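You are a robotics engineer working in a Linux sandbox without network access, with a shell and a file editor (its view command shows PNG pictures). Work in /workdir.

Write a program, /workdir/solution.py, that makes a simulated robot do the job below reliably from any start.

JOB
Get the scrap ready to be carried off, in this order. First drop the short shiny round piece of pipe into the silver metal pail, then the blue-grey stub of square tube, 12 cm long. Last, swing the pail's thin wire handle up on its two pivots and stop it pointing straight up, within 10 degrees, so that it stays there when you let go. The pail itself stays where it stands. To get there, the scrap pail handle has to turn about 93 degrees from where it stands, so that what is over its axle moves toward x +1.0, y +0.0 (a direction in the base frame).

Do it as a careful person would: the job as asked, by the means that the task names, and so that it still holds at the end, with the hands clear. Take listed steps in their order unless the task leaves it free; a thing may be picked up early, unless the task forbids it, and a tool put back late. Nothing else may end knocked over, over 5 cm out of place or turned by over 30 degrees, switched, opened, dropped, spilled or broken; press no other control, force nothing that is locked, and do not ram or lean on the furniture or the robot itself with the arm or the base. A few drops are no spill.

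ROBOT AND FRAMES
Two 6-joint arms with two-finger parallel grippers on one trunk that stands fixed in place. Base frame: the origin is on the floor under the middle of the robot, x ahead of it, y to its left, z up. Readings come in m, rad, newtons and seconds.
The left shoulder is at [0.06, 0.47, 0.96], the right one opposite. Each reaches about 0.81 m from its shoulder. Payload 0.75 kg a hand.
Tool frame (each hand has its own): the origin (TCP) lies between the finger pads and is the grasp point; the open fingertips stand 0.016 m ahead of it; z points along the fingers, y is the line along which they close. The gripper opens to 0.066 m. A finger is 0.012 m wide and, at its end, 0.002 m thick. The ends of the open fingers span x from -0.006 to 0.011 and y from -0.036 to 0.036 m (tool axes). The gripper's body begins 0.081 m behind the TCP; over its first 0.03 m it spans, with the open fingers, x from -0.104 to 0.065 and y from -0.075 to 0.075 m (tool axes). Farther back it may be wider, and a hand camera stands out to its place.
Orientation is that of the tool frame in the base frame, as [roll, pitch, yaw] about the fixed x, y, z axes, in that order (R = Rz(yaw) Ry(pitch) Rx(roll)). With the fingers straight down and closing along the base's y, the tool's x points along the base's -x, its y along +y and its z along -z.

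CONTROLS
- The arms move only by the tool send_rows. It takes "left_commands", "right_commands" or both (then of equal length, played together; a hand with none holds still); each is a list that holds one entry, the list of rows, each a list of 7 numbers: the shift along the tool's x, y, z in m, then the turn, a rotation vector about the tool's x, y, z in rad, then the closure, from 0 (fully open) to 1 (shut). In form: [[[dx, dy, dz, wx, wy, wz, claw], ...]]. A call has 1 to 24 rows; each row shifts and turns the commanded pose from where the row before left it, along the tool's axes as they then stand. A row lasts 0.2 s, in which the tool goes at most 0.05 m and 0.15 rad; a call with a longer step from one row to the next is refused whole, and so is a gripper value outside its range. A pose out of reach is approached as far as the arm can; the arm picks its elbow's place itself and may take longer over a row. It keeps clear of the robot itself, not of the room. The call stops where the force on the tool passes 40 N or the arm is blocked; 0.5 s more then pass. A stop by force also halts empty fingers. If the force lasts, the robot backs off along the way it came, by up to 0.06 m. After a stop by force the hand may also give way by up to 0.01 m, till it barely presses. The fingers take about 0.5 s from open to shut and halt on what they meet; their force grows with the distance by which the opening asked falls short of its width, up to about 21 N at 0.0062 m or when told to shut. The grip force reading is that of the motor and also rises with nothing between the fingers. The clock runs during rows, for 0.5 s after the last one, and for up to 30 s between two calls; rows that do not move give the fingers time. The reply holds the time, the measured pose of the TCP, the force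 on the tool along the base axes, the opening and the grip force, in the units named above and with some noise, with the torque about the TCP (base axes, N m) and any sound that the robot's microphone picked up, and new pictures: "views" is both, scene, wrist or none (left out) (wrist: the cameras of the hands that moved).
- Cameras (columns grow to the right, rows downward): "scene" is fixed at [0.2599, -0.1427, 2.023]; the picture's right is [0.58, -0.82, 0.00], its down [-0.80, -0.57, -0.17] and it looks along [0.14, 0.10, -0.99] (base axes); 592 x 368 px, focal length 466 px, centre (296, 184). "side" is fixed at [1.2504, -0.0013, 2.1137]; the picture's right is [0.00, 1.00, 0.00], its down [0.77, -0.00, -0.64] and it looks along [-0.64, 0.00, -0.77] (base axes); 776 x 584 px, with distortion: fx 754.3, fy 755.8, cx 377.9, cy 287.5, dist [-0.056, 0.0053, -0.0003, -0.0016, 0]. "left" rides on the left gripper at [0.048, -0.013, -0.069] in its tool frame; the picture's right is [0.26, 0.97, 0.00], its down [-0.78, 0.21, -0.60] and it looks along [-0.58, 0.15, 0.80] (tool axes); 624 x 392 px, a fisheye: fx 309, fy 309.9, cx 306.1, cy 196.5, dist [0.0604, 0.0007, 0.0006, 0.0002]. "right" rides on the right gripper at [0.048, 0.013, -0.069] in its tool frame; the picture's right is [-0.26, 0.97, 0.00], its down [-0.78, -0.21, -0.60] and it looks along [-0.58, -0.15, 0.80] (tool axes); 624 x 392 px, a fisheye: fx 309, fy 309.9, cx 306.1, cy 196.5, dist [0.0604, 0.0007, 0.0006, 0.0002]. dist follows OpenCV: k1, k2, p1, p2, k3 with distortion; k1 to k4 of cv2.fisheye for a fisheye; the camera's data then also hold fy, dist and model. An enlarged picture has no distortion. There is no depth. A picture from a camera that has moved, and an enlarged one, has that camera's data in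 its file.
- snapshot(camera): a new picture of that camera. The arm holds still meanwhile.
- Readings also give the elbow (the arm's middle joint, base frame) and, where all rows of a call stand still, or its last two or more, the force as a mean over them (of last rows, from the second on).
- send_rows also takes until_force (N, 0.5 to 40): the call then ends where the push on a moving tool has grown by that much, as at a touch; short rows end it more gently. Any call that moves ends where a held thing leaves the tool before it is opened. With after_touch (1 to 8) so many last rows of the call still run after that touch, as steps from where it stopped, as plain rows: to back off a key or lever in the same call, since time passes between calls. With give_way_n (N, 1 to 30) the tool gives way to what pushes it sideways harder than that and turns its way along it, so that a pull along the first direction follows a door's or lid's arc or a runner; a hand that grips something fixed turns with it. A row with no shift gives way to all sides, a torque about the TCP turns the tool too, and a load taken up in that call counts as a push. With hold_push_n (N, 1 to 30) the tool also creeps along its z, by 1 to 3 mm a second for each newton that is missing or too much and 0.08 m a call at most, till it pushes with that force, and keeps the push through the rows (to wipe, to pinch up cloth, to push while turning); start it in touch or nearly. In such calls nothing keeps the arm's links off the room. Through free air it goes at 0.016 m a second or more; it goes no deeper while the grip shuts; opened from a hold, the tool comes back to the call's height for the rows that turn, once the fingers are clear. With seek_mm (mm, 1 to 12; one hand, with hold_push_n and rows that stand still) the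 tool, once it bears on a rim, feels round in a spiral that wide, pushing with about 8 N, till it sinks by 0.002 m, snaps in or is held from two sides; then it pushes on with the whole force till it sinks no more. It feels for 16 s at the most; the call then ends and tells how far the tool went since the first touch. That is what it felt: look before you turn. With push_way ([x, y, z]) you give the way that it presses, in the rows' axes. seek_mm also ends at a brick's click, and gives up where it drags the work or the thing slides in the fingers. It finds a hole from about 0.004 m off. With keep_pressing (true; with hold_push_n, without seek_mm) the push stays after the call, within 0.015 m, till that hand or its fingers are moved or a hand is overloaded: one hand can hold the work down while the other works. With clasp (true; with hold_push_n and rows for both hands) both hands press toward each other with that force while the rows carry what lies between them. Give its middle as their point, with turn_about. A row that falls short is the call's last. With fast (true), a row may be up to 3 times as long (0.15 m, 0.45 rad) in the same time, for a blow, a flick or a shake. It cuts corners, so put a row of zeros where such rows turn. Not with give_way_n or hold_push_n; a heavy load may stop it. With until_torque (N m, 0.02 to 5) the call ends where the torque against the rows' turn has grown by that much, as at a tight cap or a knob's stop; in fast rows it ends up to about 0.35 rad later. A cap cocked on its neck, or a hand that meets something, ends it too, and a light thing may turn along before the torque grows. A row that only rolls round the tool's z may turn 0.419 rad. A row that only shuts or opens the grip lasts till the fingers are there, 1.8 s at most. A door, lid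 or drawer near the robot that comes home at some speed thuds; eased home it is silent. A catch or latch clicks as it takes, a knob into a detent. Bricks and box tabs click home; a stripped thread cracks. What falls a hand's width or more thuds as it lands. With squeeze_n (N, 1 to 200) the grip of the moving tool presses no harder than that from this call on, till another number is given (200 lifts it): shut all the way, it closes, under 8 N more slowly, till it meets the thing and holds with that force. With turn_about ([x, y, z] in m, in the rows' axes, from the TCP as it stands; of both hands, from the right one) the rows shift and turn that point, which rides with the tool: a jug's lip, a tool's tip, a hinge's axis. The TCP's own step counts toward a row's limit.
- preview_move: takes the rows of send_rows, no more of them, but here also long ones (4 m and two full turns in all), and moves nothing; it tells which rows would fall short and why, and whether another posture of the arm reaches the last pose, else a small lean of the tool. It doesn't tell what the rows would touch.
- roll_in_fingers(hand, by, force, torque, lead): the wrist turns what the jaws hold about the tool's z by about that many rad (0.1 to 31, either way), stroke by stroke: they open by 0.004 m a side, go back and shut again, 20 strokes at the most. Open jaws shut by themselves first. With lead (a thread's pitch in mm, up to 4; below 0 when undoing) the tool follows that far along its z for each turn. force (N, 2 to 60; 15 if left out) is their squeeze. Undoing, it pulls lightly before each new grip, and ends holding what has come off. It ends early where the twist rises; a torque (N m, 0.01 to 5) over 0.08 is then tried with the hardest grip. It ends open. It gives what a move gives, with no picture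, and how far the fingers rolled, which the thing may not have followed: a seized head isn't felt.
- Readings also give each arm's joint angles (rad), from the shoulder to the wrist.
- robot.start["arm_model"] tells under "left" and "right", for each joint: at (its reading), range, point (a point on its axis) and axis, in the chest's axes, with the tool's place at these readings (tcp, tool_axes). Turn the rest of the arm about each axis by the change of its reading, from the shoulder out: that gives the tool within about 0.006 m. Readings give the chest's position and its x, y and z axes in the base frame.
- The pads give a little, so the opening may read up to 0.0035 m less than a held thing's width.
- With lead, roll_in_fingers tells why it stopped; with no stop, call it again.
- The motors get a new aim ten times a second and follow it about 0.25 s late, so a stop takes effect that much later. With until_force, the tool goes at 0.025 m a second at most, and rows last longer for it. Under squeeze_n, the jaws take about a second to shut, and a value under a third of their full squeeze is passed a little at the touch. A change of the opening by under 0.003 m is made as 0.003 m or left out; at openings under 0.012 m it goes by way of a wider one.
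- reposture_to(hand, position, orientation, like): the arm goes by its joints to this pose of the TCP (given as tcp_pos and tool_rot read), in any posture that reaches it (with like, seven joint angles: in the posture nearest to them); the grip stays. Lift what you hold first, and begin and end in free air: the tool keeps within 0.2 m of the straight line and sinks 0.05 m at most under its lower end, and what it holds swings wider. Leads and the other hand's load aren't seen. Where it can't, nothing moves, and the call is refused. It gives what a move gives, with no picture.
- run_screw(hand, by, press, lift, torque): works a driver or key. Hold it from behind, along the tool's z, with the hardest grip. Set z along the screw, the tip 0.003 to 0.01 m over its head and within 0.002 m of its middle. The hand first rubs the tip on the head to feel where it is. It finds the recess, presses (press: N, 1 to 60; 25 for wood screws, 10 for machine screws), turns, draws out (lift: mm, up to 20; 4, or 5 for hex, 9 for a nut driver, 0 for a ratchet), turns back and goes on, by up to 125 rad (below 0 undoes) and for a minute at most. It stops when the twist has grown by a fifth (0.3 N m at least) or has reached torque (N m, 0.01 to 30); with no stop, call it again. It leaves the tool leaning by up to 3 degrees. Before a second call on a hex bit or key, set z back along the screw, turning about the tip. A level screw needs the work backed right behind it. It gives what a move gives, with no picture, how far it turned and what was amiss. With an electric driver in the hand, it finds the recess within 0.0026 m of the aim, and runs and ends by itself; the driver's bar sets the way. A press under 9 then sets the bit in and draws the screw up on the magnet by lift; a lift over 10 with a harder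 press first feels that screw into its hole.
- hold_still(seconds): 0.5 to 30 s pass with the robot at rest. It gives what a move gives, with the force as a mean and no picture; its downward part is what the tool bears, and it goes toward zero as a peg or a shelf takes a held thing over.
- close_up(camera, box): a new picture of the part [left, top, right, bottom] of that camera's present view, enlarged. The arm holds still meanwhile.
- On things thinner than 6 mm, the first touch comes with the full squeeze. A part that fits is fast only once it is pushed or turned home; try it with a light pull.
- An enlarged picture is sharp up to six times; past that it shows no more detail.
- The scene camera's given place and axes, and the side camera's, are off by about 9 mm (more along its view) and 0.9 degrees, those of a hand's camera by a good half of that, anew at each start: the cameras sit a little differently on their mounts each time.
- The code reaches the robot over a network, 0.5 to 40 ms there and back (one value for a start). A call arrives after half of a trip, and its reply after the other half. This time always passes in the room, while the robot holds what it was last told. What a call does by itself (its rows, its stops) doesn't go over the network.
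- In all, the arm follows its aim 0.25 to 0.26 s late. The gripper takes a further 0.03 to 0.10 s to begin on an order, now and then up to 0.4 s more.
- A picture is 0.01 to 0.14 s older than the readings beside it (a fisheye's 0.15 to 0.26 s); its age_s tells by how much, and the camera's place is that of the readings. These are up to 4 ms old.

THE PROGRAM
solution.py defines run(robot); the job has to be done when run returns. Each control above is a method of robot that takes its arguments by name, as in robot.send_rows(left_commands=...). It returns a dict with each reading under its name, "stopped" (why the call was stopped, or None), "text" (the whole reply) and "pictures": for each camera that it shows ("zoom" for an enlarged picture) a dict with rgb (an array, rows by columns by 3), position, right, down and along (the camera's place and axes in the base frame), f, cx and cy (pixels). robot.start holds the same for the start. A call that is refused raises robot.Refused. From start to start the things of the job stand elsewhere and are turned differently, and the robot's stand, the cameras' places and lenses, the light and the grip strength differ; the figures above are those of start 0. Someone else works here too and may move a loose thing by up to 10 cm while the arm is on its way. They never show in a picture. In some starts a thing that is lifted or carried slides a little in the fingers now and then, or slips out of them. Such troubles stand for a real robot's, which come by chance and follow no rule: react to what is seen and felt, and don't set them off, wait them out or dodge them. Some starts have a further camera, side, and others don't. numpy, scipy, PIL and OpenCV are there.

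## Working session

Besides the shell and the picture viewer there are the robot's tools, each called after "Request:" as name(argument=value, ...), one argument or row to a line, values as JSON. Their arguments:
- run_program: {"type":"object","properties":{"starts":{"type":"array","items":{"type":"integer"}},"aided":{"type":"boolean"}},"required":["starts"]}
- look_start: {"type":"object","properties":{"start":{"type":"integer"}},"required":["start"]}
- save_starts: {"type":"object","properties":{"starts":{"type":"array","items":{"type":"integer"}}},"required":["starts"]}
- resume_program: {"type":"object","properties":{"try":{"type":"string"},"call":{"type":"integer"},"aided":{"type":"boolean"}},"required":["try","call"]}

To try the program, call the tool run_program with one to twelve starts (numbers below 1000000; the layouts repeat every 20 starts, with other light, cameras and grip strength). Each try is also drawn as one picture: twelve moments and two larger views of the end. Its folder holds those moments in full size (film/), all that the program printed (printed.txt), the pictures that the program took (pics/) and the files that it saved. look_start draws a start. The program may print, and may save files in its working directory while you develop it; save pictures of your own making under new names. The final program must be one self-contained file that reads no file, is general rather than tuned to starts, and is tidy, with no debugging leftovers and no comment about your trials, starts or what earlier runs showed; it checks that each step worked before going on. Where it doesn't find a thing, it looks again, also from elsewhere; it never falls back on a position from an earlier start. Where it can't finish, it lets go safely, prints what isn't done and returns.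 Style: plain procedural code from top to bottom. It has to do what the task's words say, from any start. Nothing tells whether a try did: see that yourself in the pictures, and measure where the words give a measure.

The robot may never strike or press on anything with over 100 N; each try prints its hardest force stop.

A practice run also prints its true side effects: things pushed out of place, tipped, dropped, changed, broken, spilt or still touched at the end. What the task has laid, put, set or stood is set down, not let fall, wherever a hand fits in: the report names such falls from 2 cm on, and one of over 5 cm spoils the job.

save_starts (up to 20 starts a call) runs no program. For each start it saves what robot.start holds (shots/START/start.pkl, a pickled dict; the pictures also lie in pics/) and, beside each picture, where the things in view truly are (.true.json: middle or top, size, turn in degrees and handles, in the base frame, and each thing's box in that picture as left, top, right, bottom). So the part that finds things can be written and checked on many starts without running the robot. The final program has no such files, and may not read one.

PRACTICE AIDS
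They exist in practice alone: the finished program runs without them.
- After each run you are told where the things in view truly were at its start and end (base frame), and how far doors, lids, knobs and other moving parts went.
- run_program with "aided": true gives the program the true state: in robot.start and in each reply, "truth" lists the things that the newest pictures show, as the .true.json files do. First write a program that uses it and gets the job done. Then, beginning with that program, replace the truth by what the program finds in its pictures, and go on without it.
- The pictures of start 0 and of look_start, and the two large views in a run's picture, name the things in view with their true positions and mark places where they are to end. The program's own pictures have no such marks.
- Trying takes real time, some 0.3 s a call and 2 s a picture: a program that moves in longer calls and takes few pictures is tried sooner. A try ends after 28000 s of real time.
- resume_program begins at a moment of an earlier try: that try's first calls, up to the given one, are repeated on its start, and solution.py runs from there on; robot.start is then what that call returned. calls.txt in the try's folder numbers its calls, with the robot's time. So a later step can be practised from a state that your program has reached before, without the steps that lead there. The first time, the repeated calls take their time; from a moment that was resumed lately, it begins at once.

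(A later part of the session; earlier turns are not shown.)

Request:
run_program(
  starts=[137,138,140,141,142,143,144,145,146,147,155,159],
)

```text
start 137: the program ran to its end; ended at 112 s after 54 calls; force stops 0; side effects: none; picture: runs/026_start137/film.png
truly, at the start (base frame, m): pipe offcut middle [0.462, 0.174, 0.821], turned 140.0 degrees; scrap pail middle [0.52, -0.05, 0.93], turned -90.0 degrees; marked tube stub middle [0.38, -0.29, 0.812], turned -90.0 degrees; scrap pail handle middle [0.427, -0.05, 1.035], turned to 93.0 degrees (shut 93.0, open -93.0); lid middle [0.45, 0.57, 0.919], turned -90.0 degrees; paint brush middle [0.32, 0.55, 0.808], turned -88.0 degrees; primer tin middle [0.45, 0.57, 0.858], turned -90.0 degrees; rag middle [0.442, 0.356, 0.804], its own corners [[0.317, 0.447, 0.802], [0.353, 0.231, 0.804], [0.568, 0.269, 0.803], [0.534, 0.479, 0.803]], 100% lying open
truly, at the end (base frame, m): pipe offcut middle [0.567, -0.086, 0.825], turned 149.0 degrees; scrap pail middle [0.52, -0.049, 0.93], turned -90.0 degrees; marked tube stub middle [0.511, 0.01, 0.816], turned -178.0 degrees; scrap pail handle middle [0.52, -0.049, 1.133], turned to -0.0 degrees (shut 93.0, open -93.0); lid middle [0.45, 0.57, 0.919], turned -90.0 degrees; paint brush middle [0.32, 0.55, 0.808], turned -88.0 degrees; primer tin middle [0.45, 0.57, 0.858], turned -90.0 degrees; rag middle [0.442, 0.356, 0.804], its own corners [[0.317, 0.447, 0.802], [0.353, 0.231, 0.804], [0.568, 0.269, 0.803], [0.534, 0.479, 0.803]], 100% lying open
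truly, parts that move: scrap pail handle turns from 93 (shut) to -93 (open) degrees: 93 at the start, -0 to 93 on the way, -0 at the end
done: drop the pipe into the pail
done: drop the tube stub into the pail
done: stand the handle upright

start 138: the program ran to its end; ended at 114 s after 55 calls; force stops 0; side effects: none; picture: runs/026_start138/film.png
truly, at the start (base frame, m): pipe offcut middle [0.377, 0.2, 0.821], turned 115.0 degrees; scrap pail middle [0.47, 0.0, 0.93], turned -90.0 degrees; marked tube stub middle [0.33, -0.24, 0.812], turned -90.0 degrees; scrap pail handle middle [0.377, 0.0, 1.035], turned to 93.0 degrees (shut 93.0, open -93.0); lid middle [0.4, 0.62, 0.919], turned -90.0 degrees; primer tin middle [0.4, 0.62, 0.858], turned -90.0 degrees; rag middle [0.392, 0.406, 0.804], its own corners [[0.267, 0.497, 0.802], [0.303, 0.281, 0.804], [0.518, 0.319, 0.803], [0.484, 0.529, 0.803]], 100% lying open; paint brush middle [0.27, 0.6, 0.808], turned -88.0 degrees; wire brush middle [0.56, 0.6, 0.82], turned -87.0 degrees
truly, at the end (base frame, m): pipe offcut middle [0.408, -0.015, 0.825], turned 125.0 degrees; scrap pail middle [0.469, 0.0, 0.93], turned -90.0 degrees; marked tube stub middle [0.499, -0.023, 0.816], turned -135.0 degrees; scrap pail handle middle [0.466, 0.0, 1.133], turned to 1.9 degrees (shut 93.0, open -93.0); lid middle [0.4, 0.62, 0.919], turned -90.0 degrees; primer tin middle [0.4, 0.62, 0.858], turned -90.0 degrees; paint brush middle [0.27, 0.6, 0.808], turned -88.0 degrees; rag middle [0.392, 0.406, 0.804], its own corners [[0.267, 0.497, 0.802], [0.303, 0.281, 0.804], [0.518, 0.319, 0.803], [0.484, 0.529, 0.803]], 100% lying open; wire brush middle [0.56, 0.6, 0.82], turned -87.0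 degrees
truly, parts that move: scrap pail handle turns from 93 (shut) to -93 (open) degrees: 93 at the start, 1.9 to 93 on the way, 1.9 at the end
done: drop the pipe into the pail
done: drop the tube stub into the pail
done: stand the handle upright

start 140: the program ran to its end; ended at 118 s after 55 calls; force stops 0; side effects: none; picture: runs/026_start140/film.png
truly, at the start (base frame, m): pipe offcut middle [0.464, 0.14, 0.821], turned -161.0 degrees; scrap pail middle [0.57, -0.05, 0.93], turned -90.0 degrees; marked tube stub middle [0.43, -0.29, 0.812], turned -90.0 degrees; scrap pail handle middle [0.477, -0.05, 1.035], turned to 93.0 degrees (shut 93.0, open -93.0); lid middle [0.5, 0.57, 0.919], turned -90.0 degrees; paint brush middle [0.37, 0.55, 0.808], turned -88.0 degrees; primer tin middle [0.5, 0.57, 0.858], turned -90.0 degrees; rag middle [0.492, 0.356, 0.804], its own corners [[0.367, 0.447, 0.802], [0.403, 0.231, 0.804], [0.618, 0.269, 0.803], [0.584, 0.479, 0.803]], 100% lying open
truly, at the end (base frame, m): pipe offcut middle [0.519, -0.018, 0.825], turned -55.0 degrees; scrap pail middle [0.569, -0.048, 0.93], turned -90.0 degrees; marked tube stub middle [0.607, -0.054, 0.816], turned -165.0 degrees; scrap pail handle middle [0.567, -0.048, 1.133], turned to 1.3 degrees (shut 93.0, open -93.0); lid middle [0.5, 0.57, 0.919], turned -90.0 degrees; paint brush middle [0.37, 0.55, 0.808], turned -88.0 degrees; primer tin middle [0.5, 0.57, 0.858], turned -90.0 degrees; rag middle [0.492, 0.356, 0.804], its own corners [[0.367, 0.447, 0.802], [0.403, 0.231, 0.804], [0.618, 0.269, 0.803], [0.584, 0.479, 0.803]], 100% lying open
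truly, parts that move: scrap pail handle turns from 93 (shut) to -93 (open) degrees: 93 at the start, 1.3 to 93 on the way, 1.3 at the end
done: drop the pipe into the pail
done: drop the tube stub into the pail
done: stand the handle upright

start 141: the program ran to its end; ended at 113 s after 55 calls; force stops 0; side effects: none; picture: runs/026_start141/film.png
truly, at the start (base frame, m): pipe offcut middle [0.421, 0.235, 0.821], turned -153.0 degrees; scrap pail middle [0.47, 0.0, 0.93], turned -90.0 degrees; marked tube stub middle [0.33, -0.24, 0.812], turned -90.0 degrees; scrap pail handle middle [0.377, 0.0, 1.035], turned to 93.0 degrees (shut 93.0, open -93.0); lid middle [0.4, 0.62, 0.919], turned -90.0 degrees; primer tin middle [0.4, 0.62, 0.858], turned -90.0 degrees; paint brush middle [0.27, 0.6, 0.808], turned -88.0 degrees; rag middle [0.392, 0.406, 0.804], its own corners [[0.267, 0.497, 0.802], [0.303, 0.281, 0.804], [0.518, 0.319, 0.803], [0.484, 0.529, 0.803]], 100% lying open; wire brush middle [0.56, 0.6, 0.82], turned -87.0 degrees
truly, at the end (base frame, m): pipe offcut middle [0.465, -0.058, 0.825], turned -67.0 degrees; scrap pail middle [0.471, 0.0, 0.93], turned -90.0 degrees; marked tube stub middle [0.484, 0.044, 0.842], turned -93.0 degrees; scrap pail handle middle [0.468, 0.0, 1.133], turned to 1.6 degrees (shut 93.0, open -93.0); lid middle [0.4, 0.62, 0.919], turned -90.0 degrees; primer tin middle [0.4, 0.62, 0.858], turned -90.0 degrees; paint brush middle [0.27, 0.6, 0.808], turned -88.0 degrees; rag middle [0.392, 0.406, 0.804], its own corners [[0.267, 0.497, 0.802], [0.303, 0.281, 0.804], [0.518, 0.319, 0.803], [0.484, 0.529, 0.803]], 100% lying open; wire brush middle [0.56, 0.6, 0.82], turned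 -87.0 degrees
truly, parts that move: scrap pail handle turns from 93 (shut) to -93 (open) degrees: 93 at the start, 1.6 to 93 on the way, 1.6 at the end
done: drop the pipe into the pail
done: drop the tube stub into the pail
done: stand the handle upright

start 142: the program ran to its end; ended at 109 s after 53 calls; force stops 0; side effects: none; picture: runs/026_start142/film.png
truly, at the start (base frame, m): pipe offcut middle [0.353, 0.315, 0.821], turned 135.0 degrees; scrap pail middle [0.52, 0.1, 0.93], turned -90.0 degrees; marked tube stub middle [0.38, -0.14, 0.812], turned -90.0 degrees; scrap pail handle middle [0.427, 0.1, 1.035], turned to 93.0 degrees (shut 93.0, open -93.0); lid middle [0.45, 0.72, 0.919], turned -90.0 degrees; rag middle [0.442, 0.506, 0.804], its own corners [[0.317, 0.597, 0.802], [0.353, 0.381, 0.804], [0.568, 0.419, 0.803], [0.534, 0.629, 0.803]], 100% lying open; paint brush middle [0.32, 0.7, 0.808], turned -88.0 degrees; primer tin middle [0.45, 0.72, 0.858], turned -90.0 degrees
truly, at the end (base frame, m): pipe offcut middle [0.566, 0.061, 0.825], turned 140.0 degrees; scrap pail middle [0.52, 0.1, 0.93], turned -90.0 degrees; marked tube stub middle [0.549, 0.121, 0.816], turned -129.0 degrees; scrap pail handle middle [0.517, 0.1, 1.133], turned to 1.6 degrees (shut 93.0, open -93.0); lid middle [0.45, 0.72, 0.919], turned -90.0 degrees; rag middle [0.442, 0.506, 0.804], its own corners [[0.317, 0.597, 0.802], [0.353, 0.381, 0.804], [0.568, 0.419, 0.803], [0.534, 0.629, 0.803]], 100% lying open; paint brush middle [0.32, 0.7, 0.808], turned -88.0 degrees; primer tin middle [0.45, 0.72, 0.858], turned -90.0 degrees
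truly, parts that move: scrap pail handle turns from 93 (shut) to -93 (open) degrees: 93 at the start, 1.6 to 93 on the way, 1.6 at the end
done: drop the pipe into the pail
done: drop the tube stub into the pail
done: stand the handle upright

start 143: the program ran to its end; ended at 116 s after 55 calls; force stops 0; side effects: none; picture: runs/026_start143/film.png
truly, at the start (base frame, m): pipe offcut middle [0.508, 0.261, 0.821], turned -167.0 degrees; scrap pail middle [0.52, 0.05, 0.93], turned -90.0 degrees; marked tube stub middle [0.38, -0.19, 0.812], turned -90.0 degrees; scrap pail handle middle [0.427, 0.05, 1.035], turned to 93.0 degrees (shut 93.0, open -93.0); lid middle [0.45, 0.67, 0.919], turned -90.0 degrees; rag middle [0.442, 0.456, 0.804], its own corners [[0.317, 0.547, 0.802], [0.353, 0.331, 0.804], [0.568, 0.369, 0.803], [0.534, 0.579, 0.803]], 100% lying open; paint brush middle [0.32, 0.65, 0.808], turned -88.0 degrees; primer tin middle [0.45, 0.67, 0.858], turned -90.0 degrees
truly, at the end (base frame, m): pipe offcut middle [0.56, 0.004, 0.825], turned 131.0 degrees; scrap pail middle [0.521, 0.049, 0.93], turned -90.0 degrees; marked tube stub middle [0.554, 0.07, 0.816], turned -139.0 degrees; scrap pail handle middle [0.518, 0.049, 1.133], turned to 1.7 degrees (shut 93.0, open -93.0); lid middle [0.45, 0.67, 0.919], turned -90.0 degrees; rag middle [0.442, 0.456, 0.804], its own corners [[0.317, 0.547, 0.802], [0.353, 0.331, 0.804], [0.568, 0.369, 0.803], [0.534, 0.579, 0.803]], 100% lying open; paint brush middle [0.32, 0.65, 0.808], turned -88.0 degrees; primer tin middle [0.45, 0.67, 0.858], turned -90.0 degrees
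truly, parts that move: scrap pail handle turns from 93 (shut) to -93 (open) degrees: 93 at the start, 1.7 to 93 on the way, 1.7 at the end
done: drop the pipe into the pail
done: drop the tube stub into the pail
done: stand the handle upright

start 144: the program ran to its end; ended at 163 s after 77 calls; force stops 0; side effects: none; picture: runs/026_start144/film.png
truly, at the start (base frame, m): pipe offcut middle [0.393, 0.156, 0.821], turned 96.0 degrees; scrap pail middle [0.52, -0.05, 0.93], turned -90.0 degrees; marked tube stub middle [0.38, -0.29, 0.812], turned -90.0 degrees; scrap pail handle middle [0.427, -0.05, 1.035], turned to 93.0 degrees (shut 93.0, open -93.0); lid middle [0.45, 0.57, 0.919], turned -90.0 degrees; paint brush middle [0.32, 0.55, 0.808], turned -88.0 degrees; primer tin middle [0.45, 0.57, 0.858], turned -90.0 degrees; rag middle [0.442, 0.356, 0.804], its own corners [[0.317, 0.447, 0.802], [0.353, 0.231, 0.804], [0.568, 0.269, 0.803], [0.534, 0.479, 0.803]], 100% lying open
truly, at the end (base frame, m): pipe offcut middle [0.53, -0.04, 0.842], turned -89.0 degrees; scrap pail middle [0.521, -0.049, 0.93], turned -90.0 degrees; marked tube stub middle [0.494, 0.007, 0.816], turned 25.0 degrees; scrap pail handle middle [0.52, -0.049, 1.133], turned to 0.4 degrees (shut 93.0, open -93.0); lid middle [0.45, 0.57, 0.919], turned -90.0 degrees; paint brush middle [0.32, 0.55, 0.808], turned -88.0 degrees; primer tin middle [0.45, 0.57, 0.858], turned -90.0 degrees; rag middle [0.442, 0.356, 0.804], its own corners [[0.317, 0.447, 0.802], [0.353, 0.231, 0.804], [0.568, 0.269, 0.803], [0.534, 0.479, 0.803]], 100% lying open
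truly, parts that move: scrap pail handle turns from 93 (shut) to -93 (open) degrees: 93 at the start, 0.4 to 93 on the way, 0.4 at the end
done: drop the pipe into the pail
tube stub: the right arm stopped: stopped in row 5 (right hand): the held thing left the tool; the commanded pose is now the measured one
tube stub: the right arm stopped: stopped in row 5 (right hand): the held thing left the tool; the commanded pose is now the measured one
done: drop the tube stub into the pail
done: stand the handle upright

start 145: the program ran to its end; ended at 111 s after 53 calls; force stops 0; side effects: none; picture: runs/026_start145/film.png
truly, at the start (base frame, m): pipe offcut middle [0.317, 0.198, 0.821], turned 100.0 degrees; scrap pail middle [0.52, 0.05, 0.93], turned -90.0 degrees; marked tube stub middle [0.38, -0.19, 0.812], turned -90.0 degrees; scrap pail handle middle [0.427, 0.05, 1.035], turned to 93.0 degrees (shut 93.0, open -93.0); lid middle [0.45, 0.67, 0.919], turned -90.0 degrees; rag middle [0.442, 0.456, 0.804], its own corners [[0.317, 0.547, 0.802], [0.353, 0.331, 0.804], [0.568, 0.369, 0.803], [0.534, 0.579, 0.803]], 100% lying open; paint brush middle [0.32, 0.65, 0.808], turned -88.0 degrees; primer tin middle [0.45, 0.67, 0.858], turned -90.0 degrees
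truly, at the end (base frame, m): pipe offcut middle [0.561, 0.006, 0.825], turned 140.0 degrees; scrap pail middle [0.52, 0.049, 0.93], turned -90.0 degrees; marked tube stub middle [0.563, 0.059, 0.816], turned 141.0 degrees; scrap pail handle middle [0.52, 0.049, 1.133], turned to 0.4 degrees (shut 93.0, open -93.0); lid middle [0.45, 0.67, 0.919], turned -90.0 degrees; rag middle [0.442, 0.456, 0.804], its own corners [[0.317, 0.547, 0.802], [0.353, 0.331, 0.804], [0.568, 0.369, 0.803], [0.534, 0.579, 0.803]], 100% lying open; paint brush middle [0.32, 0.65, 0.808], turned -88.0 degrees; primer tin middle [0.45, 0.67, 0.858], turned -90.0 degrees
truly, parts that move: scrap pail handle turns from 93 (shut) to -93 (open) degrees: 93 at the start, 0.4 to 93 on the way, 0.4 at the end
done: drop the pipe into the pail
done: drop the tube stub into the pail
done: stand the handle upright

start 146: the program ran to its end; ended at 129 s after 60 calls; force stops 0; side effects: none; picture: runs/026_start146/film.png
truly, at the start (base frame, m): pipe offcut middle [0.268, 0.226, 0.821], turned -6.0 degrees; scrap pail middle [0.47, 0.0, 0.93], turned -90.0 degrees; marked tube stub middle [0.33, -0.24, 0.812], turned -90.0 degrees; scrap pail handle middle [0.377, 0.0, 1.035], turned to 93.0 degrees (shut 93.0, open -93.0); lid middle [0.4, 0.62, 0.919], turned -90.0 degrees; primer tin middle [0.4, 0.62, 0.858], turned -90.0 degrees; rag middle [0.392, 0.406, 0.804], its own corners [[0.267, 0.497, 0.802], [0.303, 0.281, 0.804], [0.518, 0.319, 0.803], [0.484, 0.529, 0.803]], 100% lying open; paint brush middle [0.27, 0.6, 0.808], turned -88.0 degrees; wire brush middle [0.56, 0.6, 0.82], turned -87.0 degrees
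truly, at the end (base frame, m): pipe offcut middle [0.522, -0.025, 0.825], turned -52.0 degrees; scrap pail middle [0.47, 0.0, 0.93], turned -90.0 degrees; marked tube stub middle [0.44, 0.028, 0.816], turned -169.0 degrees; scrap pail handle middle [0.472, 0.0, 1.133], turned to -1.4 degrees (shut 93.0, open -93.0); lid middle [0.4, 0.62, 0.919], turned -90.0 degrees; primer tin middle [0.4, 0.62, 0.858], turned -90.0 degrees; paint brush middle [0.27, 0.6, 0.808], turned -88.0 degrees; rag middle [0.392, 0.406, 0.804], its own corners [[0.267, 0.497, 0.802], [0.303, 0.281, 0.804], [0.518, 0.319, 0.803], [0.484, 0.529, 0.803]], 100% lying open; wire brush middle [0.56, 0.6, 0.82], turned -87.0 degrees
truly, parts that move: scrap pail handle turns from 93 (shut) to -93 (open) degrees: 93 at the start, -1.4 to 93 on the way, -1.4 at the end
done: drop the pipe into the pail
done: drop the tube stub into the pail
done: stand the handle upright

start 147: the program ran to its end; ended at 110 s after 53 calls; force stops 0; side effects: none; picture: runs/026_start147/film.png
truly, at the start (base frame, m): pipe offcut middle [0.398, 0.178, 0.821], turned 167.0 degrees; scrap pail middle [0.57, -0.05, 0.93], turned -90.0 degrees; marked tube stub middle [0.43, -0.29, 0.812], turned -90.0 degrees; scrap pail handle middle [0.477, -0.05, 1.035], turned to 93.0 degrees (shut 93.0, open -93.0); lid middle [0.5, 0.57, 0.919], turned -90.0 degrees; paint brush middle [0.37, 0.55, 0.808], turned -88.0 degrees; primer tin middle [0.5, 0.57, 0.858], turned -90.0 degrees; rag middle [0.492, 0.356, 0.804], its own corners [[0.367, 0.447, 0.802], [0.403, 0.231, 0.804], [0.618, 0.269, 0.803], [0.584, 0.479, 0.803]], 100% lying open
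truly, at the end (base frame, m): pipe offcut middle [0.522, 0.003, 0.842], turned -42.0 degrees; scrap pail middle [0.569, -0.048, 0.93], turned -90.0 degrees; marked tube stub middle [0.581, -0.084, 0.816], turned 65.0 degrees; scrap pail handle middle [0.571, -0.048, 1.133], turned to -1.3 degrees (shut 93.0, open -93.0); lid middle [0.5, 0.57, 0.919], turned -90.0 degrees; paint brush middle [0.37, 0.55, 0.808], turned -88.0 degrees; primer tin middle [0.5, 0.57, 0.858], turned -90.0 degrees; rag middle [0.492, 0.356, 0.804], its own corners [[0.367, 0.447, 0.802], [0.403, 0.231, 0.804], [0.618, 0.269, 0.803], [0.584, 0.479, 0.803]], 100% lying open
truly, parts that move: scrap pail handle turns from 93 (shut) to -93 (open) degrees: 93 at the start, -1.3 to 93 on the way, -1.3 at the end
done: drop the pipe into the pail
done: drop the tube stub into the pail
done: stand the handle upright

start 155: the program ran to its end; ended at 107 s after 53 calls; force stops 0; side effects: none; picture: runs/026_start155/film.png
truly, at the start (base frame, m): pipe offcut middle [0.346, 0.294, 0.821], turned -13.0 degrees; scrap pail middle [0.47, 0.1, 0.93], turned -90.0 degrees; marked tube stub middle [0.33, -0.14, 0.812], turned -90.0 degrees; scrap pail handle middle [0.377, 0.1, 1.035], turned to 93.0 degrees (shut 93.0, open -93.0); lid middle [0.4, 0.72, 0.919], turned -90.0 degrees; rag middle [0.392, 0.506, 0.804], its own corners [[0.267, 0.597, 0.802], [0.303, 0.381, 0.804], [0.518, 0.419, 0.803], [0.484, 0.629, 0.803]], 100% lying open; primer tin middle [0.4, 0.72, 0.858], turned -90.0 degrees; paint brush middle [0.27, 0.7, 0.808], turned -88.0 degrees; flat tube offcut middle [0.543, -0.546, 0.805], turned -155.0 degrees
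truly, at the end (base frame, m): pipe offcut middle [0.491, 0.049, 0.825], turned -42.0 degrees; scrap pail middle [0.47, 0.1, 0.93], turned -90.0 degrees; marked tube stub middle [0.463, 0.136, 0.816], turned -32.0 degrees; scrap pail handle middle [0.468, 0.1, 1.133], turned to 1.4 degrees (shut 93.0, open -93.0); lid middle [0.4, 0.72, 0.919], turned -90.0 degrees; rag middle [0.392, 0.506, 0.804], its own corners [[0.267, 0.597, 0.802], [0.303, 0.381, 0.804], [0.518, 0.419, 0.803], [0.484, 0.629, 0.803]], 100% lying open; primer tin middle [0.4, 0.72, 0.858], turned -90.0 degrees; paint brush middle [0.27, 0.7, 0.808], turned -88.0 degrees; flat tube offcut middle [0.543, -0.546, 0.805], turned -155.0 degrees
truly, parts that move: scrap pail handle turns from 93 (shut) to -93 (open) degrees: 93 at the start, 1.4 to 93 on the way, 1.4 at the end
done: drop the pipe into the pail
done: drop the tube stub into the pail
done: stand the handle upright

start 159: the program ran to its end; ended at 116 s after 55 calls; force stops 0; side effects: none; picture: runs/026_start159/film.png
truly, at the start (base frame, m): pipe offcut middle [0.339, 0.161, 0.821], turned -83.0 degrees; scrap pail middle [0.52, 0.05, 0.93], turned -90.0 degrees; marked tube stub middle [0.38, -0.19, 0.812], turned -90.0 degrees; scrap pail handle middle [0.427, 0.05, 1.035], turned to 93.0 degrees (shut 93.0, open -93.0); lid middle [0.45, 0.67, 0.919], turned -90.0 degrees; rag middle [0.442, 0.456, 0.804], its own corners [[0.317, 0.547, 0.802], [0.353, 0.331, 0.804], [0.568, 0.369, 0.803], [0.534, 0.579, 0.803]], 100% lying open; paint brush middle [0.32, 0.65, 0.808], turned -88.0 degrees; primer tin middle [0.45, 0.67, 0.858], turned -90.0 degrees
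truly, at the end (base frame, m): pipe offcut middle [0.555, 0.003, 0.825], turned -33.0 degrees; scrap pail middle [0.518, 0.049, 0.93], turned -91.0 degrees; marked tube stub middle [0.484, 0.107, 0.861], turned -26.0 degrees; scrap pail handle middle [0.52, 0.049, 1.133], turned to -1.4 degrees (shut 93.0, open -93.0); lid middle [0.45, 0.67, 0.919], turned -90.0 degrees; rag middle [0.442, 0.456, 0.804], its own corners [[0.317, 0.547, 0.802], [0.353, 0.331, 0.804], [0.568, 0.369, 0.803], [0.534, 0.579, 0.803]], 100% lying open; paint brush middle [0.32, 0.65, 0.808], turned -88.0 degrees; primer tin middle [0.45, 0.67, 0.858], turned -90.0 degrees
truly, parts that move: scrap pail handle turns from 93 (shut) to -93 (open) degrees: 93 at the start, -1.4 to 93 on the way, -1.4 at the end
done: drop the pipe into the pail
done: drop the tube stub into the pail
done: stand the handle upright
```

Request:
run_program(
  starts=[5006,70013,123419,240007,333316,412345,500100,654314,777702,810015,902211,999998],
)

```text
start 5006: the program ran to its end; ended at 111 s after 53 calls; force stops 0; side effects: none; picture: runs/027_start5006/film.png
truly, at the start (base frame, m): pipe offcut middle [0.268, 0.226, 0.821], turned -6.0 degrees; scrap pail middle [0.47, 0.0, 0.93], turned -90.0 degrees; marked tube stub middle [0.33, -0.24, 0.812], turned -90.0 degrees; scrap pail handle middle [0.377, 0.0, 1.035], turned to 93.0 degrees (shut 93.0, open -93.0); lid middle [0.4, 0.62, 0.919], turned -90.0 degrees; primer tin middle [0.4, 0.62, 0.858], turned -90.0 degrees; rag middle [0.392, 0.406, 0.804], its own corners [[0.267, 0.497, 0.802], [0.303, 0.281, 0.804], [0.518, 0.319, 0.803], [0.484, 0.529, 0.803]], 100% lying open; paint brush middle [0.27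, 0.6, 0.808], turned -88.0 degrees; wire brush middle [0.56, 0.6, 0.82], turned -87.0 degrees
truly, at the end (base frame, m): pipe offcut middle [0.486, -0.046, 0.825], turned -48.0 degrees; scrap pail middle [0.469, 0.001, 0.93], turned -90.0 degrees; marked tube stub middle [0.456, 0.01, 0.816], turned -175.0 degrees; scrap pail handle middle [0.471, 0.001, 1.133], turned to -1.1 degrees (shut 93.0, open -93.0); primer tin middle [0.4, 0.62, 0.858], turned -90.0 degrees; paint brush middle [0.27, 0.6, 0.808], turned -88.0 degrees; rag middle [0.392, 0.406, 0.804], its own corners [[0.267, 0.497, 0.802], [0.303, 0.281, 0.804], [0.518, 0.319, 0.803], [0.484, 0.529, 0.803]], 100% lying open; wire brush middle [0.56, 0.6, 0.82], turned -87.0 degrees
truly, parts that move: scrap pail handle turns from 93 (shut) to -93 (open) degrees: 93 at the start, -1.1 to 93 on the way, -1.1 at the end
done: drop the pipe into the pail
done: drop the tube stub into the pail
done: stand the handle upright

start 70013: the program ran to its end; ended at 305 s after 128 calls; force stops 0; side effects: none; picture: runs/027_start70013/film.png
truly, at the start (base frame, m): pipe offcut middle [0.377, 0.124, 0.821], turned 4.0 degrees; scrap pail middle [0.57, -0.05, 0.93], turned -90.0 degrees; marked tube stub middle [0.43, -0.29, 0.812], turned -90.0 degrees; scrap pail handle middle [0.477, -0.05, 1.035], turned to 93.0 degrees (shut 93.0, open -93.0); lid middle [0.5, 0.57, 0.919], turned -90.0 degrees; paint brush middle [0.37, 0.55, 0.808], turned -88.0 degrees; primer tin middle [0.5, 0.57, 0.858], turned -90.0 degrees; rag middle [0.492, 0.356, 0.804], its own corners [[0.367, 0.447, 0.802], [0.403, 0.231, 0.804], [0.618, 0.269, 0.803], [0.584, 0.479, 0.803]], 100%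 lying open
truly, at the end (base frame, m): pipe offcut middle [0.389, 0.15, 0.838], turned 6.0 degrees; scrap pail middle [0.57, -0.05, 0.93], turned -90.0 degrees; marked tube stub middle [0.43, -0.29, 0.812], turned -90.0 degrees; scrap pail handle middle [0.477, -0.05, 1.035], turned to 93.0 degrees (shut 93.0, open -93.0); lid middle [0.5, 0.57, 0.919], turned -90.0 degrees; paint brush middle [0.37, 0.55, 0.808], turned -88.0 degrees; primer tin middle [0.5, 0.57, 0.858], turned -90.0 degrees; rag middle [0.492, 0.356, 0.804], its own corners [[0.367, 0.447, 0.802], [0.403, 0.231, 0.804], [0.618, 0.269, 0.803], [0.584, 0.479, 0.803]], 100% lying open
truly, parts that move: scrap pail handle turns from 93 (shut) to -93 (open) degrees: 93 at the start, 93 to 93 on the way, 93 at the end
pipe: the left arm stopped: stopped in row 5 (left hand): the held thing left the tool; the commanded pose is now the measured one
not done: drop the pipe into the pail; drop the tube stub into the pail; stand the handle upright (the left arm stopped: stopped in row 5 (left hand): the held thing left the tool; the commanded pose is now the measured one)

start 123419: the program ran to its end; ended at 110 s after 53 calls; force stops 0; side effects: none; picture: runs/027_start123419/film.png
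truly, at the start (base frame, m): pipe offcut middle [0.339, 0.161, 0.821], turned -83.0 degrees; scrap pail middle [0.52, 0.05, 0.93], turned -90.0 degrees; marked tube stub middle [0.38, -0.19, 0.812], turned -90.0 degrees; scrap pail handle middle [0.427, 0.05, 1.035], turned to 93.0 degrees (shut 93.0, open -93.0); lid middle [0.45, 0.67, 0.919], turned -90.0 degrees; rag middle [0.442, 0.456, 0.804], its own corners [[0.317, 0.547, 0.802], [0.353, 0.331, 0.804], [0.568, 0.369, 0.803], [0.534, 0.579, 0.803]], 100% lying open; paint brush middle [0.32, 0.65, 0.808], turned -88.0 degrees; primer tin middle [0.45, 0.67, 0.858], turned -90.0 degrees
truly, at the end (base frame, m): pipe offcut middle [0.501, -0.014, 0.825], turned -38.0 degrees; scrap pail middle [0.518, 0.049, 0.93], turned -91.0 degrees; marked tube stub middle [0.524, 0.083, 0.816], turned -83.0 degrees; scrap pail handle middle [0.52, 0.049, 1.133], turned to -1.1 degrees (shut 93.0, open -93.0); rag middle [0.442, 0.456, 0.804], its own corners [[0.317, 0.547, 0.802], [0.353, 0.331, 0.804], [0.568, 0.369, 0.803], [0.534, 0.579, 0.803]], 100% lying open
truly, parts that move: scrap pail handle turns from 93 (shut) to -93 (open) degrees: 93 at the start, -1.1 to 93 on the way, -1.1 at the end
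done: drop the pipe into the pail
done: drop the tube stub into the pail
done: stand the handle upright

start 240007: the program ran to its end; ended at 111 s after 54 calls; force stops 0; side effects: none; picture: runs/027_start240007/film.png
truly, at the start (base frame, m): pipe offcut middle [0.398, 0.178, 0.821], turned 167.0 degrees; scrap pail middle [0.57, -0.05, 0.93], turned -90.0 degrees; marked tube stub middle [0.43, -0.29, 0.812], turned -90.0 degrees; scrap pail handle middle [0.477, -0.05, 1.035], turned to 93.0 degrees (shut 93.0, open -93.0); lid middle [0.5, 0.57, 0.919], turned -90.0 degrees; paint brush middle [0.37, 0.55, 0.808], turned -88.0 degrees; primer tin middle [0.5, 0.57, 0.858], turned -90.0 degrees; rag middle [0.492, 0.356, 0.804], its own corners [[0.367, 0.447, 0.802], [0.403, 0.231, 0.804], [0.618, 0.269, 0.803], [0.584, 0.479, 0.803]], 100% lying open
truly, at the end (base frame, m): pipe offcut middle [0.528, -0.033, 0.842], turned -48.0 degrees; scrap pail middle [0.568, -0.048, 0.93], turned -89.0 degrees; marked tube stub middle [0.574, -0.018, 0.816], turned -88.0 degrees; scrap pail handle middle [0.571, -0.048, 1.133], turned to -1.9 degrees (shut 93.0, open -93.0); lid middle [0.5, 0.57, 0.919], turned -90.0 degrees; paint brush middle [0.37, 0.55, 0.808], turned -88.0 degrees; primer tin middle [0.5, 0.57, 0.858], turned -90.0 degrees; rag middle [0.492, 0.356, 0.804], its own corners [[0.367, 0.447, 0.802], [0.403, 0.231, 0.804], [0.618, 0.269, 0.803], [0.584, 0.479, 0.803]], 100% lying open
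truly, parts that move: scrap pail handle turns from 93 (shut) to -93 (open) degrees: 93 at the start, -1.9 to 93 on the way, -1.9 at the end
done: drop the pipe into the pail
done: drop the tube stub into the pail
done: stand the handle upright

start 333316: the program ran to its end; ended at 116 s after 57 calls; force stops 0; side effects: none; picture: runs/027_start333316/film.png
truly, at the start (base frame, m): pipe offcut middle [0.378, 0.157, 0.821], turned 130.0 degrees; scrap pail middle [0.52, -0.05, 0.93], turned -90.0 degrees; marked tube stub middle [0.38, -0.29, 0.812], turned -90.0 degrees; scrap pail handle middle [0.427, -0.05, 1.035], turned to 93.0 degrees (shut 93.0, open -93.0); lid middle [0.45, 0.57, 0.919], turned -90.0 degrees; paint brush middle [0.32, 0.55, 0.808], turned -88.0 degrees; primer tin middle [0.45, 0.57, 0.858], turned -90.0 degrees; rag middle [0.442, 0.356, 0.804], its own corners [[0.317, 0.447, 0.802], [0.353, 0.231, 0.804], [0.568, 0.269, 0.803], [0.534, 0.479, 0.803]], 100% lying open
truly, at the end (base frame, m): pipe offcut middle [0.464, -0.018, 0.825], turned 88.0 degrees; scrap pail middle [0.518, -0.048, 0.93], turned -89.0 degrees; marked tube stub middle [0.538, -0.067, 0.816], turned -55.0 degrees; scrap pail handle middle [0.516, -0.048, 1.133], turned to 1.6 degrees (shut 93.0, open -93.0); paint brush middle [0.32, 0.55, 0.808], turned -88.0 degrees; rag middle [0.442, 0.356, 0.804], its own corners [[0.317, 0.447, 0.802], [0.353, 0.231, 0.804], [0.568, 0.269, 0.803], [0.534, 0.479, 0.803]], 100% lying open
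truly, parts that move: scrap pail handle turns from 93 (shut) to -93 (open) degrees: 93 at the start, -3.2 to 93 on the way, 1.6 at the end
done: drop the pipe into the pail
done: drop the tube stub into the pail
done: stand the handle upright

start 412345: the program ran to its end; ended at 109 s after 52 calls; force stops 0; side effects: none; picture: runs/027_start412345/film.png
truly, at the start (base frame, m): pipe offcut middle [0.317, 0.198, 0.821], turned 100.0 degrees; scrap pail middle [0.52, 0.05, 0.93], turned -90.0 degrees; marked tube stub middle [0.38, -0.19, 0.812], turned -90.0 degrees; scrap pail handle middle [0.427, 0.05, 1.035], turned to 93.0 degrees (shut 93.0, open -93.0); lid middle [0.45, 0.67, 0.919], turned -90.0 degrees; rag middle [0.442, 0.456, 0.804], its own corners [[0.317, 0.547, 0.802], [0.353, 0.331, 0.804], [0.568, 0.369, 0.803], [0.534, 0.579, 0.803]], 100% lying open; paint brush middle [0.32, 0.65, 0.808], turned -88.0 degrees; primer tin middle [0.45, 0.67, 0.858], turned -90.0 degrees
truly, at the end (base frame, m): pipe offcut middle [0.547, -0.004, 0.825], turned 133.0 degrees; scrap pail middle [0.52, 0.048, 0.93], turned -90.0 degrees; marked tube stub middle [0.576, 0.07, 0.816], turned 107.0 degrees; scrap pail handle middle [0.52, 0.048, 1.133], turned to 0.4 degrees (shut 93.0, open -93.0); lid middle [0.45, 0.67, 0.919], turned -90.0 degrees; rag middle [0.442, 0.456, 0.804], its own corners [[0.317, 0.547, 0.802], [0.353, 0.331, 0.804], [0.568, 0.369, 0.803], [0.534, 0.579, 0.803]], 100% lying open; paint brush middle [0.32, 0.65, 0.808], turned -88.0 degrees; primer tin middle [0.45, 0.67, 0.858], turned -90.0 degrees
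truly, parts that move: scrap pail handle turns from 93 (shut) to -93 (open) degrees: 93 at the start, 0.4 to 93 on the way, 0.4 at the end
done: drop the pipe into the pail
done: drop the tube stub into the pail
done: stand the handle upright

start 500100: the program ran to its end; ended at 140 s after 67 calls; force stops 0; side effects: none; picture: runs/027_start500100/film.png
truly, at the start (base frame, m): pipe offcut middle [0.464, 0.14, 0.821], turned -161.0 degrees; scrap pail middle [0.57, -0.05, 0.93], turned -90.0 degrees; marked tube stub middle [0.43, -0.29, 0.812], turned -90.0 degrees; scrap pail handle middle [0.477, -0.05, 1.035], turned to 93.0 degrees (shut 93.0, open -93.0); lid middle [0.5, 0.57, 0.919], turned -90.0 degrees; paint brush middle [0.37, 0.55, 0.808], turned -88.0 degrees; primer tin middle [0.5, 0.57, 0.858], turned -90.0 degrees; rag middle [0.492, 0.356, 0.804], its own corners [[0.367, 0.447, 0.802], [0.403, 0.231, 0.804], [0.618, 0.269, 0.803], [0.584, 0.479, 0.803]], 100% lying open
truly, at the end (base frame, m): pipe offcut middle [0.545, -0.061, 0.842], turned -125.0 degrees; scrap pail middle [0.566, -0.048, 0.93], turned -88.0 degrees; marked tube stub middle [0.613, -0.031, 0.816], turned -90.0 degrees; scrap pail handle middle [0.566, -0.048, 1.133], turned to -0.0 degrees (shut 93.0, open -93.0); lid middle [0.5, 0.57, 0.919], turned -90.0 degrees; paint brush middle [0.37, 0.55, 0.808], turned -88.0 degrees; primer tin middle [0.5, 0.57, 0.858], turned -90.0 degrees; rag middle [0.492, 0.356, 0.804], its own corners [[0.367, 0.447, 0.802], [0.403, 0.231, 0.804], [0.618, 0.269, 0.803], [0.584, 0.479, 0.803]], 100% lying open
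truly, parts that move: scrap pail handle turns from 93 (shut) to -93 (open) degrees: 93 at the start, -0 to 93 on the way, -0 at the end
done: drop the pipe into the pail
tube stub: the right arm stopped: stopped in row 5 (right hand): the held thing left the tool; the commanded pose is now the measured one
done: drop the tube stub into the pail
done: stand the handle upright

start 654314: the program ran to its end; ended at 125 s after 58 calls; force stops 0; side effects: none; picture: runs/027_start654314/film.png
truly, at the start (base frame, m): pipe offcut middle [0.535, 0.247, 0.821], turned 106.0 degrees; scrap pail middle [0.57, 0.05, 0.93], turned -90.0 degrees; marked tube stub middle [0.43, -0.19, 0.812], turned -90.0 degrees; scrap pail handle middle [0.477, 0.05, 1.035], turned to 93.0 degrees (shut 93.0, open -93.0); lid middle [0.5, 0.67, 0.919], turned -90.0 degrees; paint brush middle [0.37, 0.65, 0.808], turned -88.0 degrees; rag middle [0.492, 0.456, 0.804], its own corners [[0.367, 0.547, 0.802], [0.403, 0.331, 0.804], [0.618, 0.369, 0.803], [0.584, 0.579, 0.803]], 100% lying open; primer tin middle [0.5, 0.67, 0.858], turned -90.0 degrees
truly, at the end (base frame, m): pipe offcut middle [0.612, 0.049, 0.842], turned 139.0 degrees; scrap pail middle [0.57, 0.049, 0.93], turned -90.0 degrees; marked tube stub middle [0.54, -0.028, 0.864], turned 135.0 degrees; scrap pail handle middle [0.57, 0.05, 1.133], turned to -0.1 degrees (shut 93.0, open -93.0); lid middle [0.5, 0.67, 0.919], turned -90.0 degrees; paint brush middle [0.37, 0.65, 0.808], turned -88.0 degrees; rag middle [0.492, 0.456, 0.804], its own corners [[0.367, 0.547, 0.802], [0.403, 0.331, 0.804], [0.618, 0.369, 0.803], [0.584, 0.579, 0.803]], 100% lying open; primer tin middle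 [0.5, 0.67, 0.858], turned -90.0 degrees
truly, parts that move: scrap pail handle turns from 93 (shut) to -93 (open) degrees: 93 at the start, -0.1 to 93 on the way, -0.1 at the end
done: drop the pipe into the pail
done: drop the tube stub into the pail
done: stand the handle upright

start 777702: the program ran to its end; ended at 106 s after 52 calls; force stops 0; side effects: none; picture: runs/027_start777702/film.png
truly, at the start (base frame, m): pipe offcut middle [0.353, 0.315, 0.821], turned 135.0 degrees; scrap pail middle [0.52, 0.1, 0.93], turned -90.0 degrees; marked tube stub middle [0.38, -0.14, 0.812], turned -90.0 degrees; scrap pail handle middle [0.427, 0.1, 1.035], turned to 93.0 degrees (shut 93.0, open -93.0); lid middle [0.45, 0.72, 0.919], turned -90.0 degrees; rag middle [0.442, 0.506, 0.804], its own corners [[0.317, 0.597, 0.802], [0.353, 0.381, 0.804], [0.568, 0.419, 0.803], [0.534, 0.629, 0.803]], 100% lying open; paint brush middle [0.32, 0.7, 0.808], turned -88.0 degrees; primer tin middle [0.45, 0.72, 0.858], turned -90.0 degrees
truly, at the end (base frame, m): pipe offcut middle [0.543, 0.096, 0.825], turned 141.0 degrees; scrap pail middle [0.52, 0.1, 0.93], turned -90.0 degrees; marked tube stub middle [0.497, 0.067, 0.839], turned -129.0 degrees; scrap pail handle middle [0.517, 0.1, 1.133], turned to 1.6 degrees (shut 93.0, open -93.0); lid middle [0.45, 0.72, 0.919], turned -90.0 degrees; rag middle [0.442, 0.506, 0.804], its own corners [[0.317, 0.597, 0.802], [0.353, 0.381, 0.804], [0.568, 0.419, 0.803], [0.534, 0.629, 0.803]], 100% lying open; paint brush middle [0.32, 0.7, 0.808], turned -88.0 degrees; primer tin middle [0.45, 0.72, 0.858], turned -90.0 degrees
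truly, parts that move: scrap pail handle turns from 93 (shut) to -93 (open) degrees: 93 at the start, 1.6 to 93 on the way, 1.6 at the end
done: drop the pipe into the pail
done: drop the tube stub into the pail
done: stand the handle upright

start 810015: the program ran to its end; ended at 132 s after 63 calls; force stops 0; side effects: none; picture: runs/027_start810015/film.png
truly, at the start (base frame, m): pipe offcut middle [0.346, 0.294, 0.821], turned -13.0 degrees; scrap pail middle [0.47, 0.1, 0.93], turned -90.0 degrees; marked tube stub middle [0.33, -0.14, 0.812], turned -90.0 degrees; scrap pail handle middle [0.377, 0.1, 1.035], turned to 93.0 degrees (shut 93.0, open -93.0); lid middle [0.4, 0.72, 0.919], turned -90.0 degrees; rag middle [0.392, 0.506, 0.804], its own corners [[0.267, 0.597, 0.802], [0.303, 0.381, 0.804], [0.518, 0.419, 0.803], [0.484, 0.629, 0.803]], 100% lying open; primer tin middle [0.4, 0.72, 0.858], turned -90.0 degrees; paint brush middle [0.27, 0.7, 0.808], turned -88.0 degrees; flat tube offcut middle [0.543, -0.546, 0.805], turned -155.0 degrees
truly, at the end (base frame, m): pipe offcut middle [0.453, 0.083, 0.825], turned -45.0 degrees; scrap pail middle [0.468, 0.1, 0.93], turned -91.0 degrees; marked tube stub middle [0.502, 0.162, 0.862], turned -132.0 degrees; scrap pail handle middle [0.467, 0.1, 1.133], turned to 1.0 degrees (shut 93.0, open -93.0); lid middle [0.4, 0.72, 0.919], turned -90.0 degrees; rag middle [0.392, 0.506, 0.804], its own corners [[0.267, 0.597, 0.802], [0.303, 0.381, 0.804], [0.518, 0.419, 0.803], [0.484, 0.629, 0.803]], 100% lying open; primer tin middle [0.4, 0.72, 0.858], turned -90.0 degrees; paint brush middle [0.27, 0.7, 0.808], turned -88.0 degrees; flat tube offcut middle [0.543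, -0.546, 0.805], turned -155.0 degrees
truly, parts that move: scrap pail handle turns from 93 (shut) to -93 (open) degrees: 93 at the start, 1 to 93 on the way, 1 at the end
pipe: the left arm stopped: stopped in row 5 (left hand): the held thing left the tool; the commanded pose is now the measured one
done: drop the pipe into the pail
done: drop the tube stub into the pail
done: stand the handle upright

start 902211: the program ran to its end; ended at 114 s after 55 calls; force stops 0; side effects: none; picture: runs/027_start902211/film.png
truly, at the start (base frame, m): pipe offcut middle [0.403, 0.148, 0.821], turned -132.0 degrees; scrap pail middle [0.52, -0.05, 0.93], turned -90.0 degrees; marked tube stub middle [0.38, -0.29, 0.812], turned -90.0 degrees; scrap pail handle middle [0.427, -0.05, 1.035], turned to 93.0 degrees (shut 93.0, open -93.0); lid middle [0.45, 0.57, 0.919], turned -90.0 degrees; paint brush middle [0.32, 0.55, 0.808], turned -88.0 degrees; primer tin middle [0.45, 0.57, 0.858], turned -90.0 degrees; rag middle [0.442, 0.356, 0.804], its own corners [[0.317, 0.447, 0.802], [0.353, 0.231, 0.804], [0.568, 0.269, 0.803], [0.534, 0.479, 0.803]], 100% lying open
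truly, at the end (base frame, m): pipe offcut middle [0.515, -0.059, 0.842], turned -132.0 degrees; scrap pail middle [0.519, -0.05, 0.93], turned -89.0 degrees; marked tube stub middle [0.551, -0.022, 0.86], turned -133.0 degrees; scrap pail handle middle [0.517, -0.05, 1.133], turned to 1.0 degrees (shut 93.0, open -93.0); lid middle [0.45, 0.57, 0.919], turned -90.0 degrees; paint brush middle [0.32, 0.55, 0.808], turned -88.0 degrees; primer tin middle [0.45, 0.57, 0.858], turned -90.0 degrees; rag middle [0.442, 0.356, 0.804], its own corners [[0.317, 0.447, 0.802], [0.353, 0.231, 0.804], [0.568, 0.269, 0.803], [0.534, 0.479, 0.803]], 100% lying open
truly, parts that move: scrap pail handle turns from 93 (shut) to -93 (open) degrees: 93 at the start, 1 to 93 on the way, 1 at the end
done: drop the pipe into the pail
done: drop the tube stub into the pail
done: stand the handle upright

start 999998: the program ran to its end; ended at 120 s after 55 calls; force stops 0; side effects: none; picture: runs/027_start999998/film.png
truly, at the start (base frame, m): pipe offcut middle [0.377, 0.2, 0.821], turned 115.0 degrees; scrap pail middle [0.47, 0.0, 0.93], turned -90.0 degrees; marked tube stub middle [0.33, -0.24, 0.812], turned -90.0 degrees; scrap pail handle middle [0.377, 0.0, 1.035], turned to 93.0 degrees (shut 93.0, open -93.0); lid middle [0.4, 0.62, 0.919], turned -90.0 degrees; primer tin middle [0.4, 0.62, 0.858], turned -90.0 degrees; rag middle [0.392, 0.406, 0.804], its own corners [[0.267, 0.497, 0.802], [0.303, 0.281, 0.804], [0.518, 0.319, 0.803], [0.484, 0.529, 0.803]], 100% lying open; paint brush middle [0.27, 0.6, 0.808], turned -88.0 degrees; wire brush middle [0.56, 0.6, 0.82], turned -87.0 degrees
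truly, at the end (base frame, m): pipe offcut middle [0.41, 0.004, 0.825], turned -63.0 degrees; scrap pail middle [0.47, 0.001, 0.93], turned -90.0 degrees; marked tube stub middle [0.485, -0.033, 0.816], turned -100.0 degrees; scrap pail handle middle [0.468, 0.001, 1.133], turned to 1.4 degrees (shut 93.0, open -93.0); lid middle [0.4, 0.62, 0.919], turned -90.0 degrees; primer tin middle [0.4, 0.62, 0.858], turned -90.0 degrees; paint brush middle [0.27, 0.6, 0.808], turned -88.0 degrees; rag middle [0.392, 0.406, 0.804], its own corners [[0.267, 0.497, 0.802], [0.303, 0.281, 0.804], [0.518, 0.319, 0.803], [0.484, 0.529, 0.803]], 100% lying open; wire brush middle [0.56, 0.6, 0.82], turned -87.0 degrees
truly, parts that move: scrap pail handle turns from 93 (shut) to -93 (open) degrees: 93 at the start, 1.4 to 93 on the way, 1.4 at the end
done: drop the pipe into the pail
done: drop the tube stub into the pail
done: stand the handle upright
```

```bash
cd /workdir && cmp solution.py solution_good1.py && python - <<'E'
import ast,re
s=open('solution.py').read(); t=ast.parse(s)
names=[n.name for n in t.body if isinstance(n,(ast.FunctionDef,ast.ClassDef))]
for n in t.body:
    if isinstance(n,ast.Assign): names+=[x.id for x in ast.walk(n.targets[0]) if isinstance(x,ast.Name)]
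    if isinstance(n,(ast.Import,ast.ImportFrom)): names+=[a.asname or a.name for a in n.names]
print('unused:',[n for n in names if len(re.findall(r'\b'+n+r'\b',s))<2])
print('suspect:',re.findall(r'(?i)debug|truth|pickle|\bopen\(|imwrite|trial|sleep',s))
E
grep -n "print(" solution.py
```

```text
unused: ['run']
suspect: []
824:            print("%s: %s" % (piece["name"], reason))
975:            print("handle: " + reason)
995:            print("done: " + to_do.pop(0))
997:        print("done: " + to_do.pop(0))
999:        print("not done: %s (%s)" % ("; ".join(to_do), trouble))
1004:                print("the %s hand is not parked (%s)" % (hand, hitch))
```

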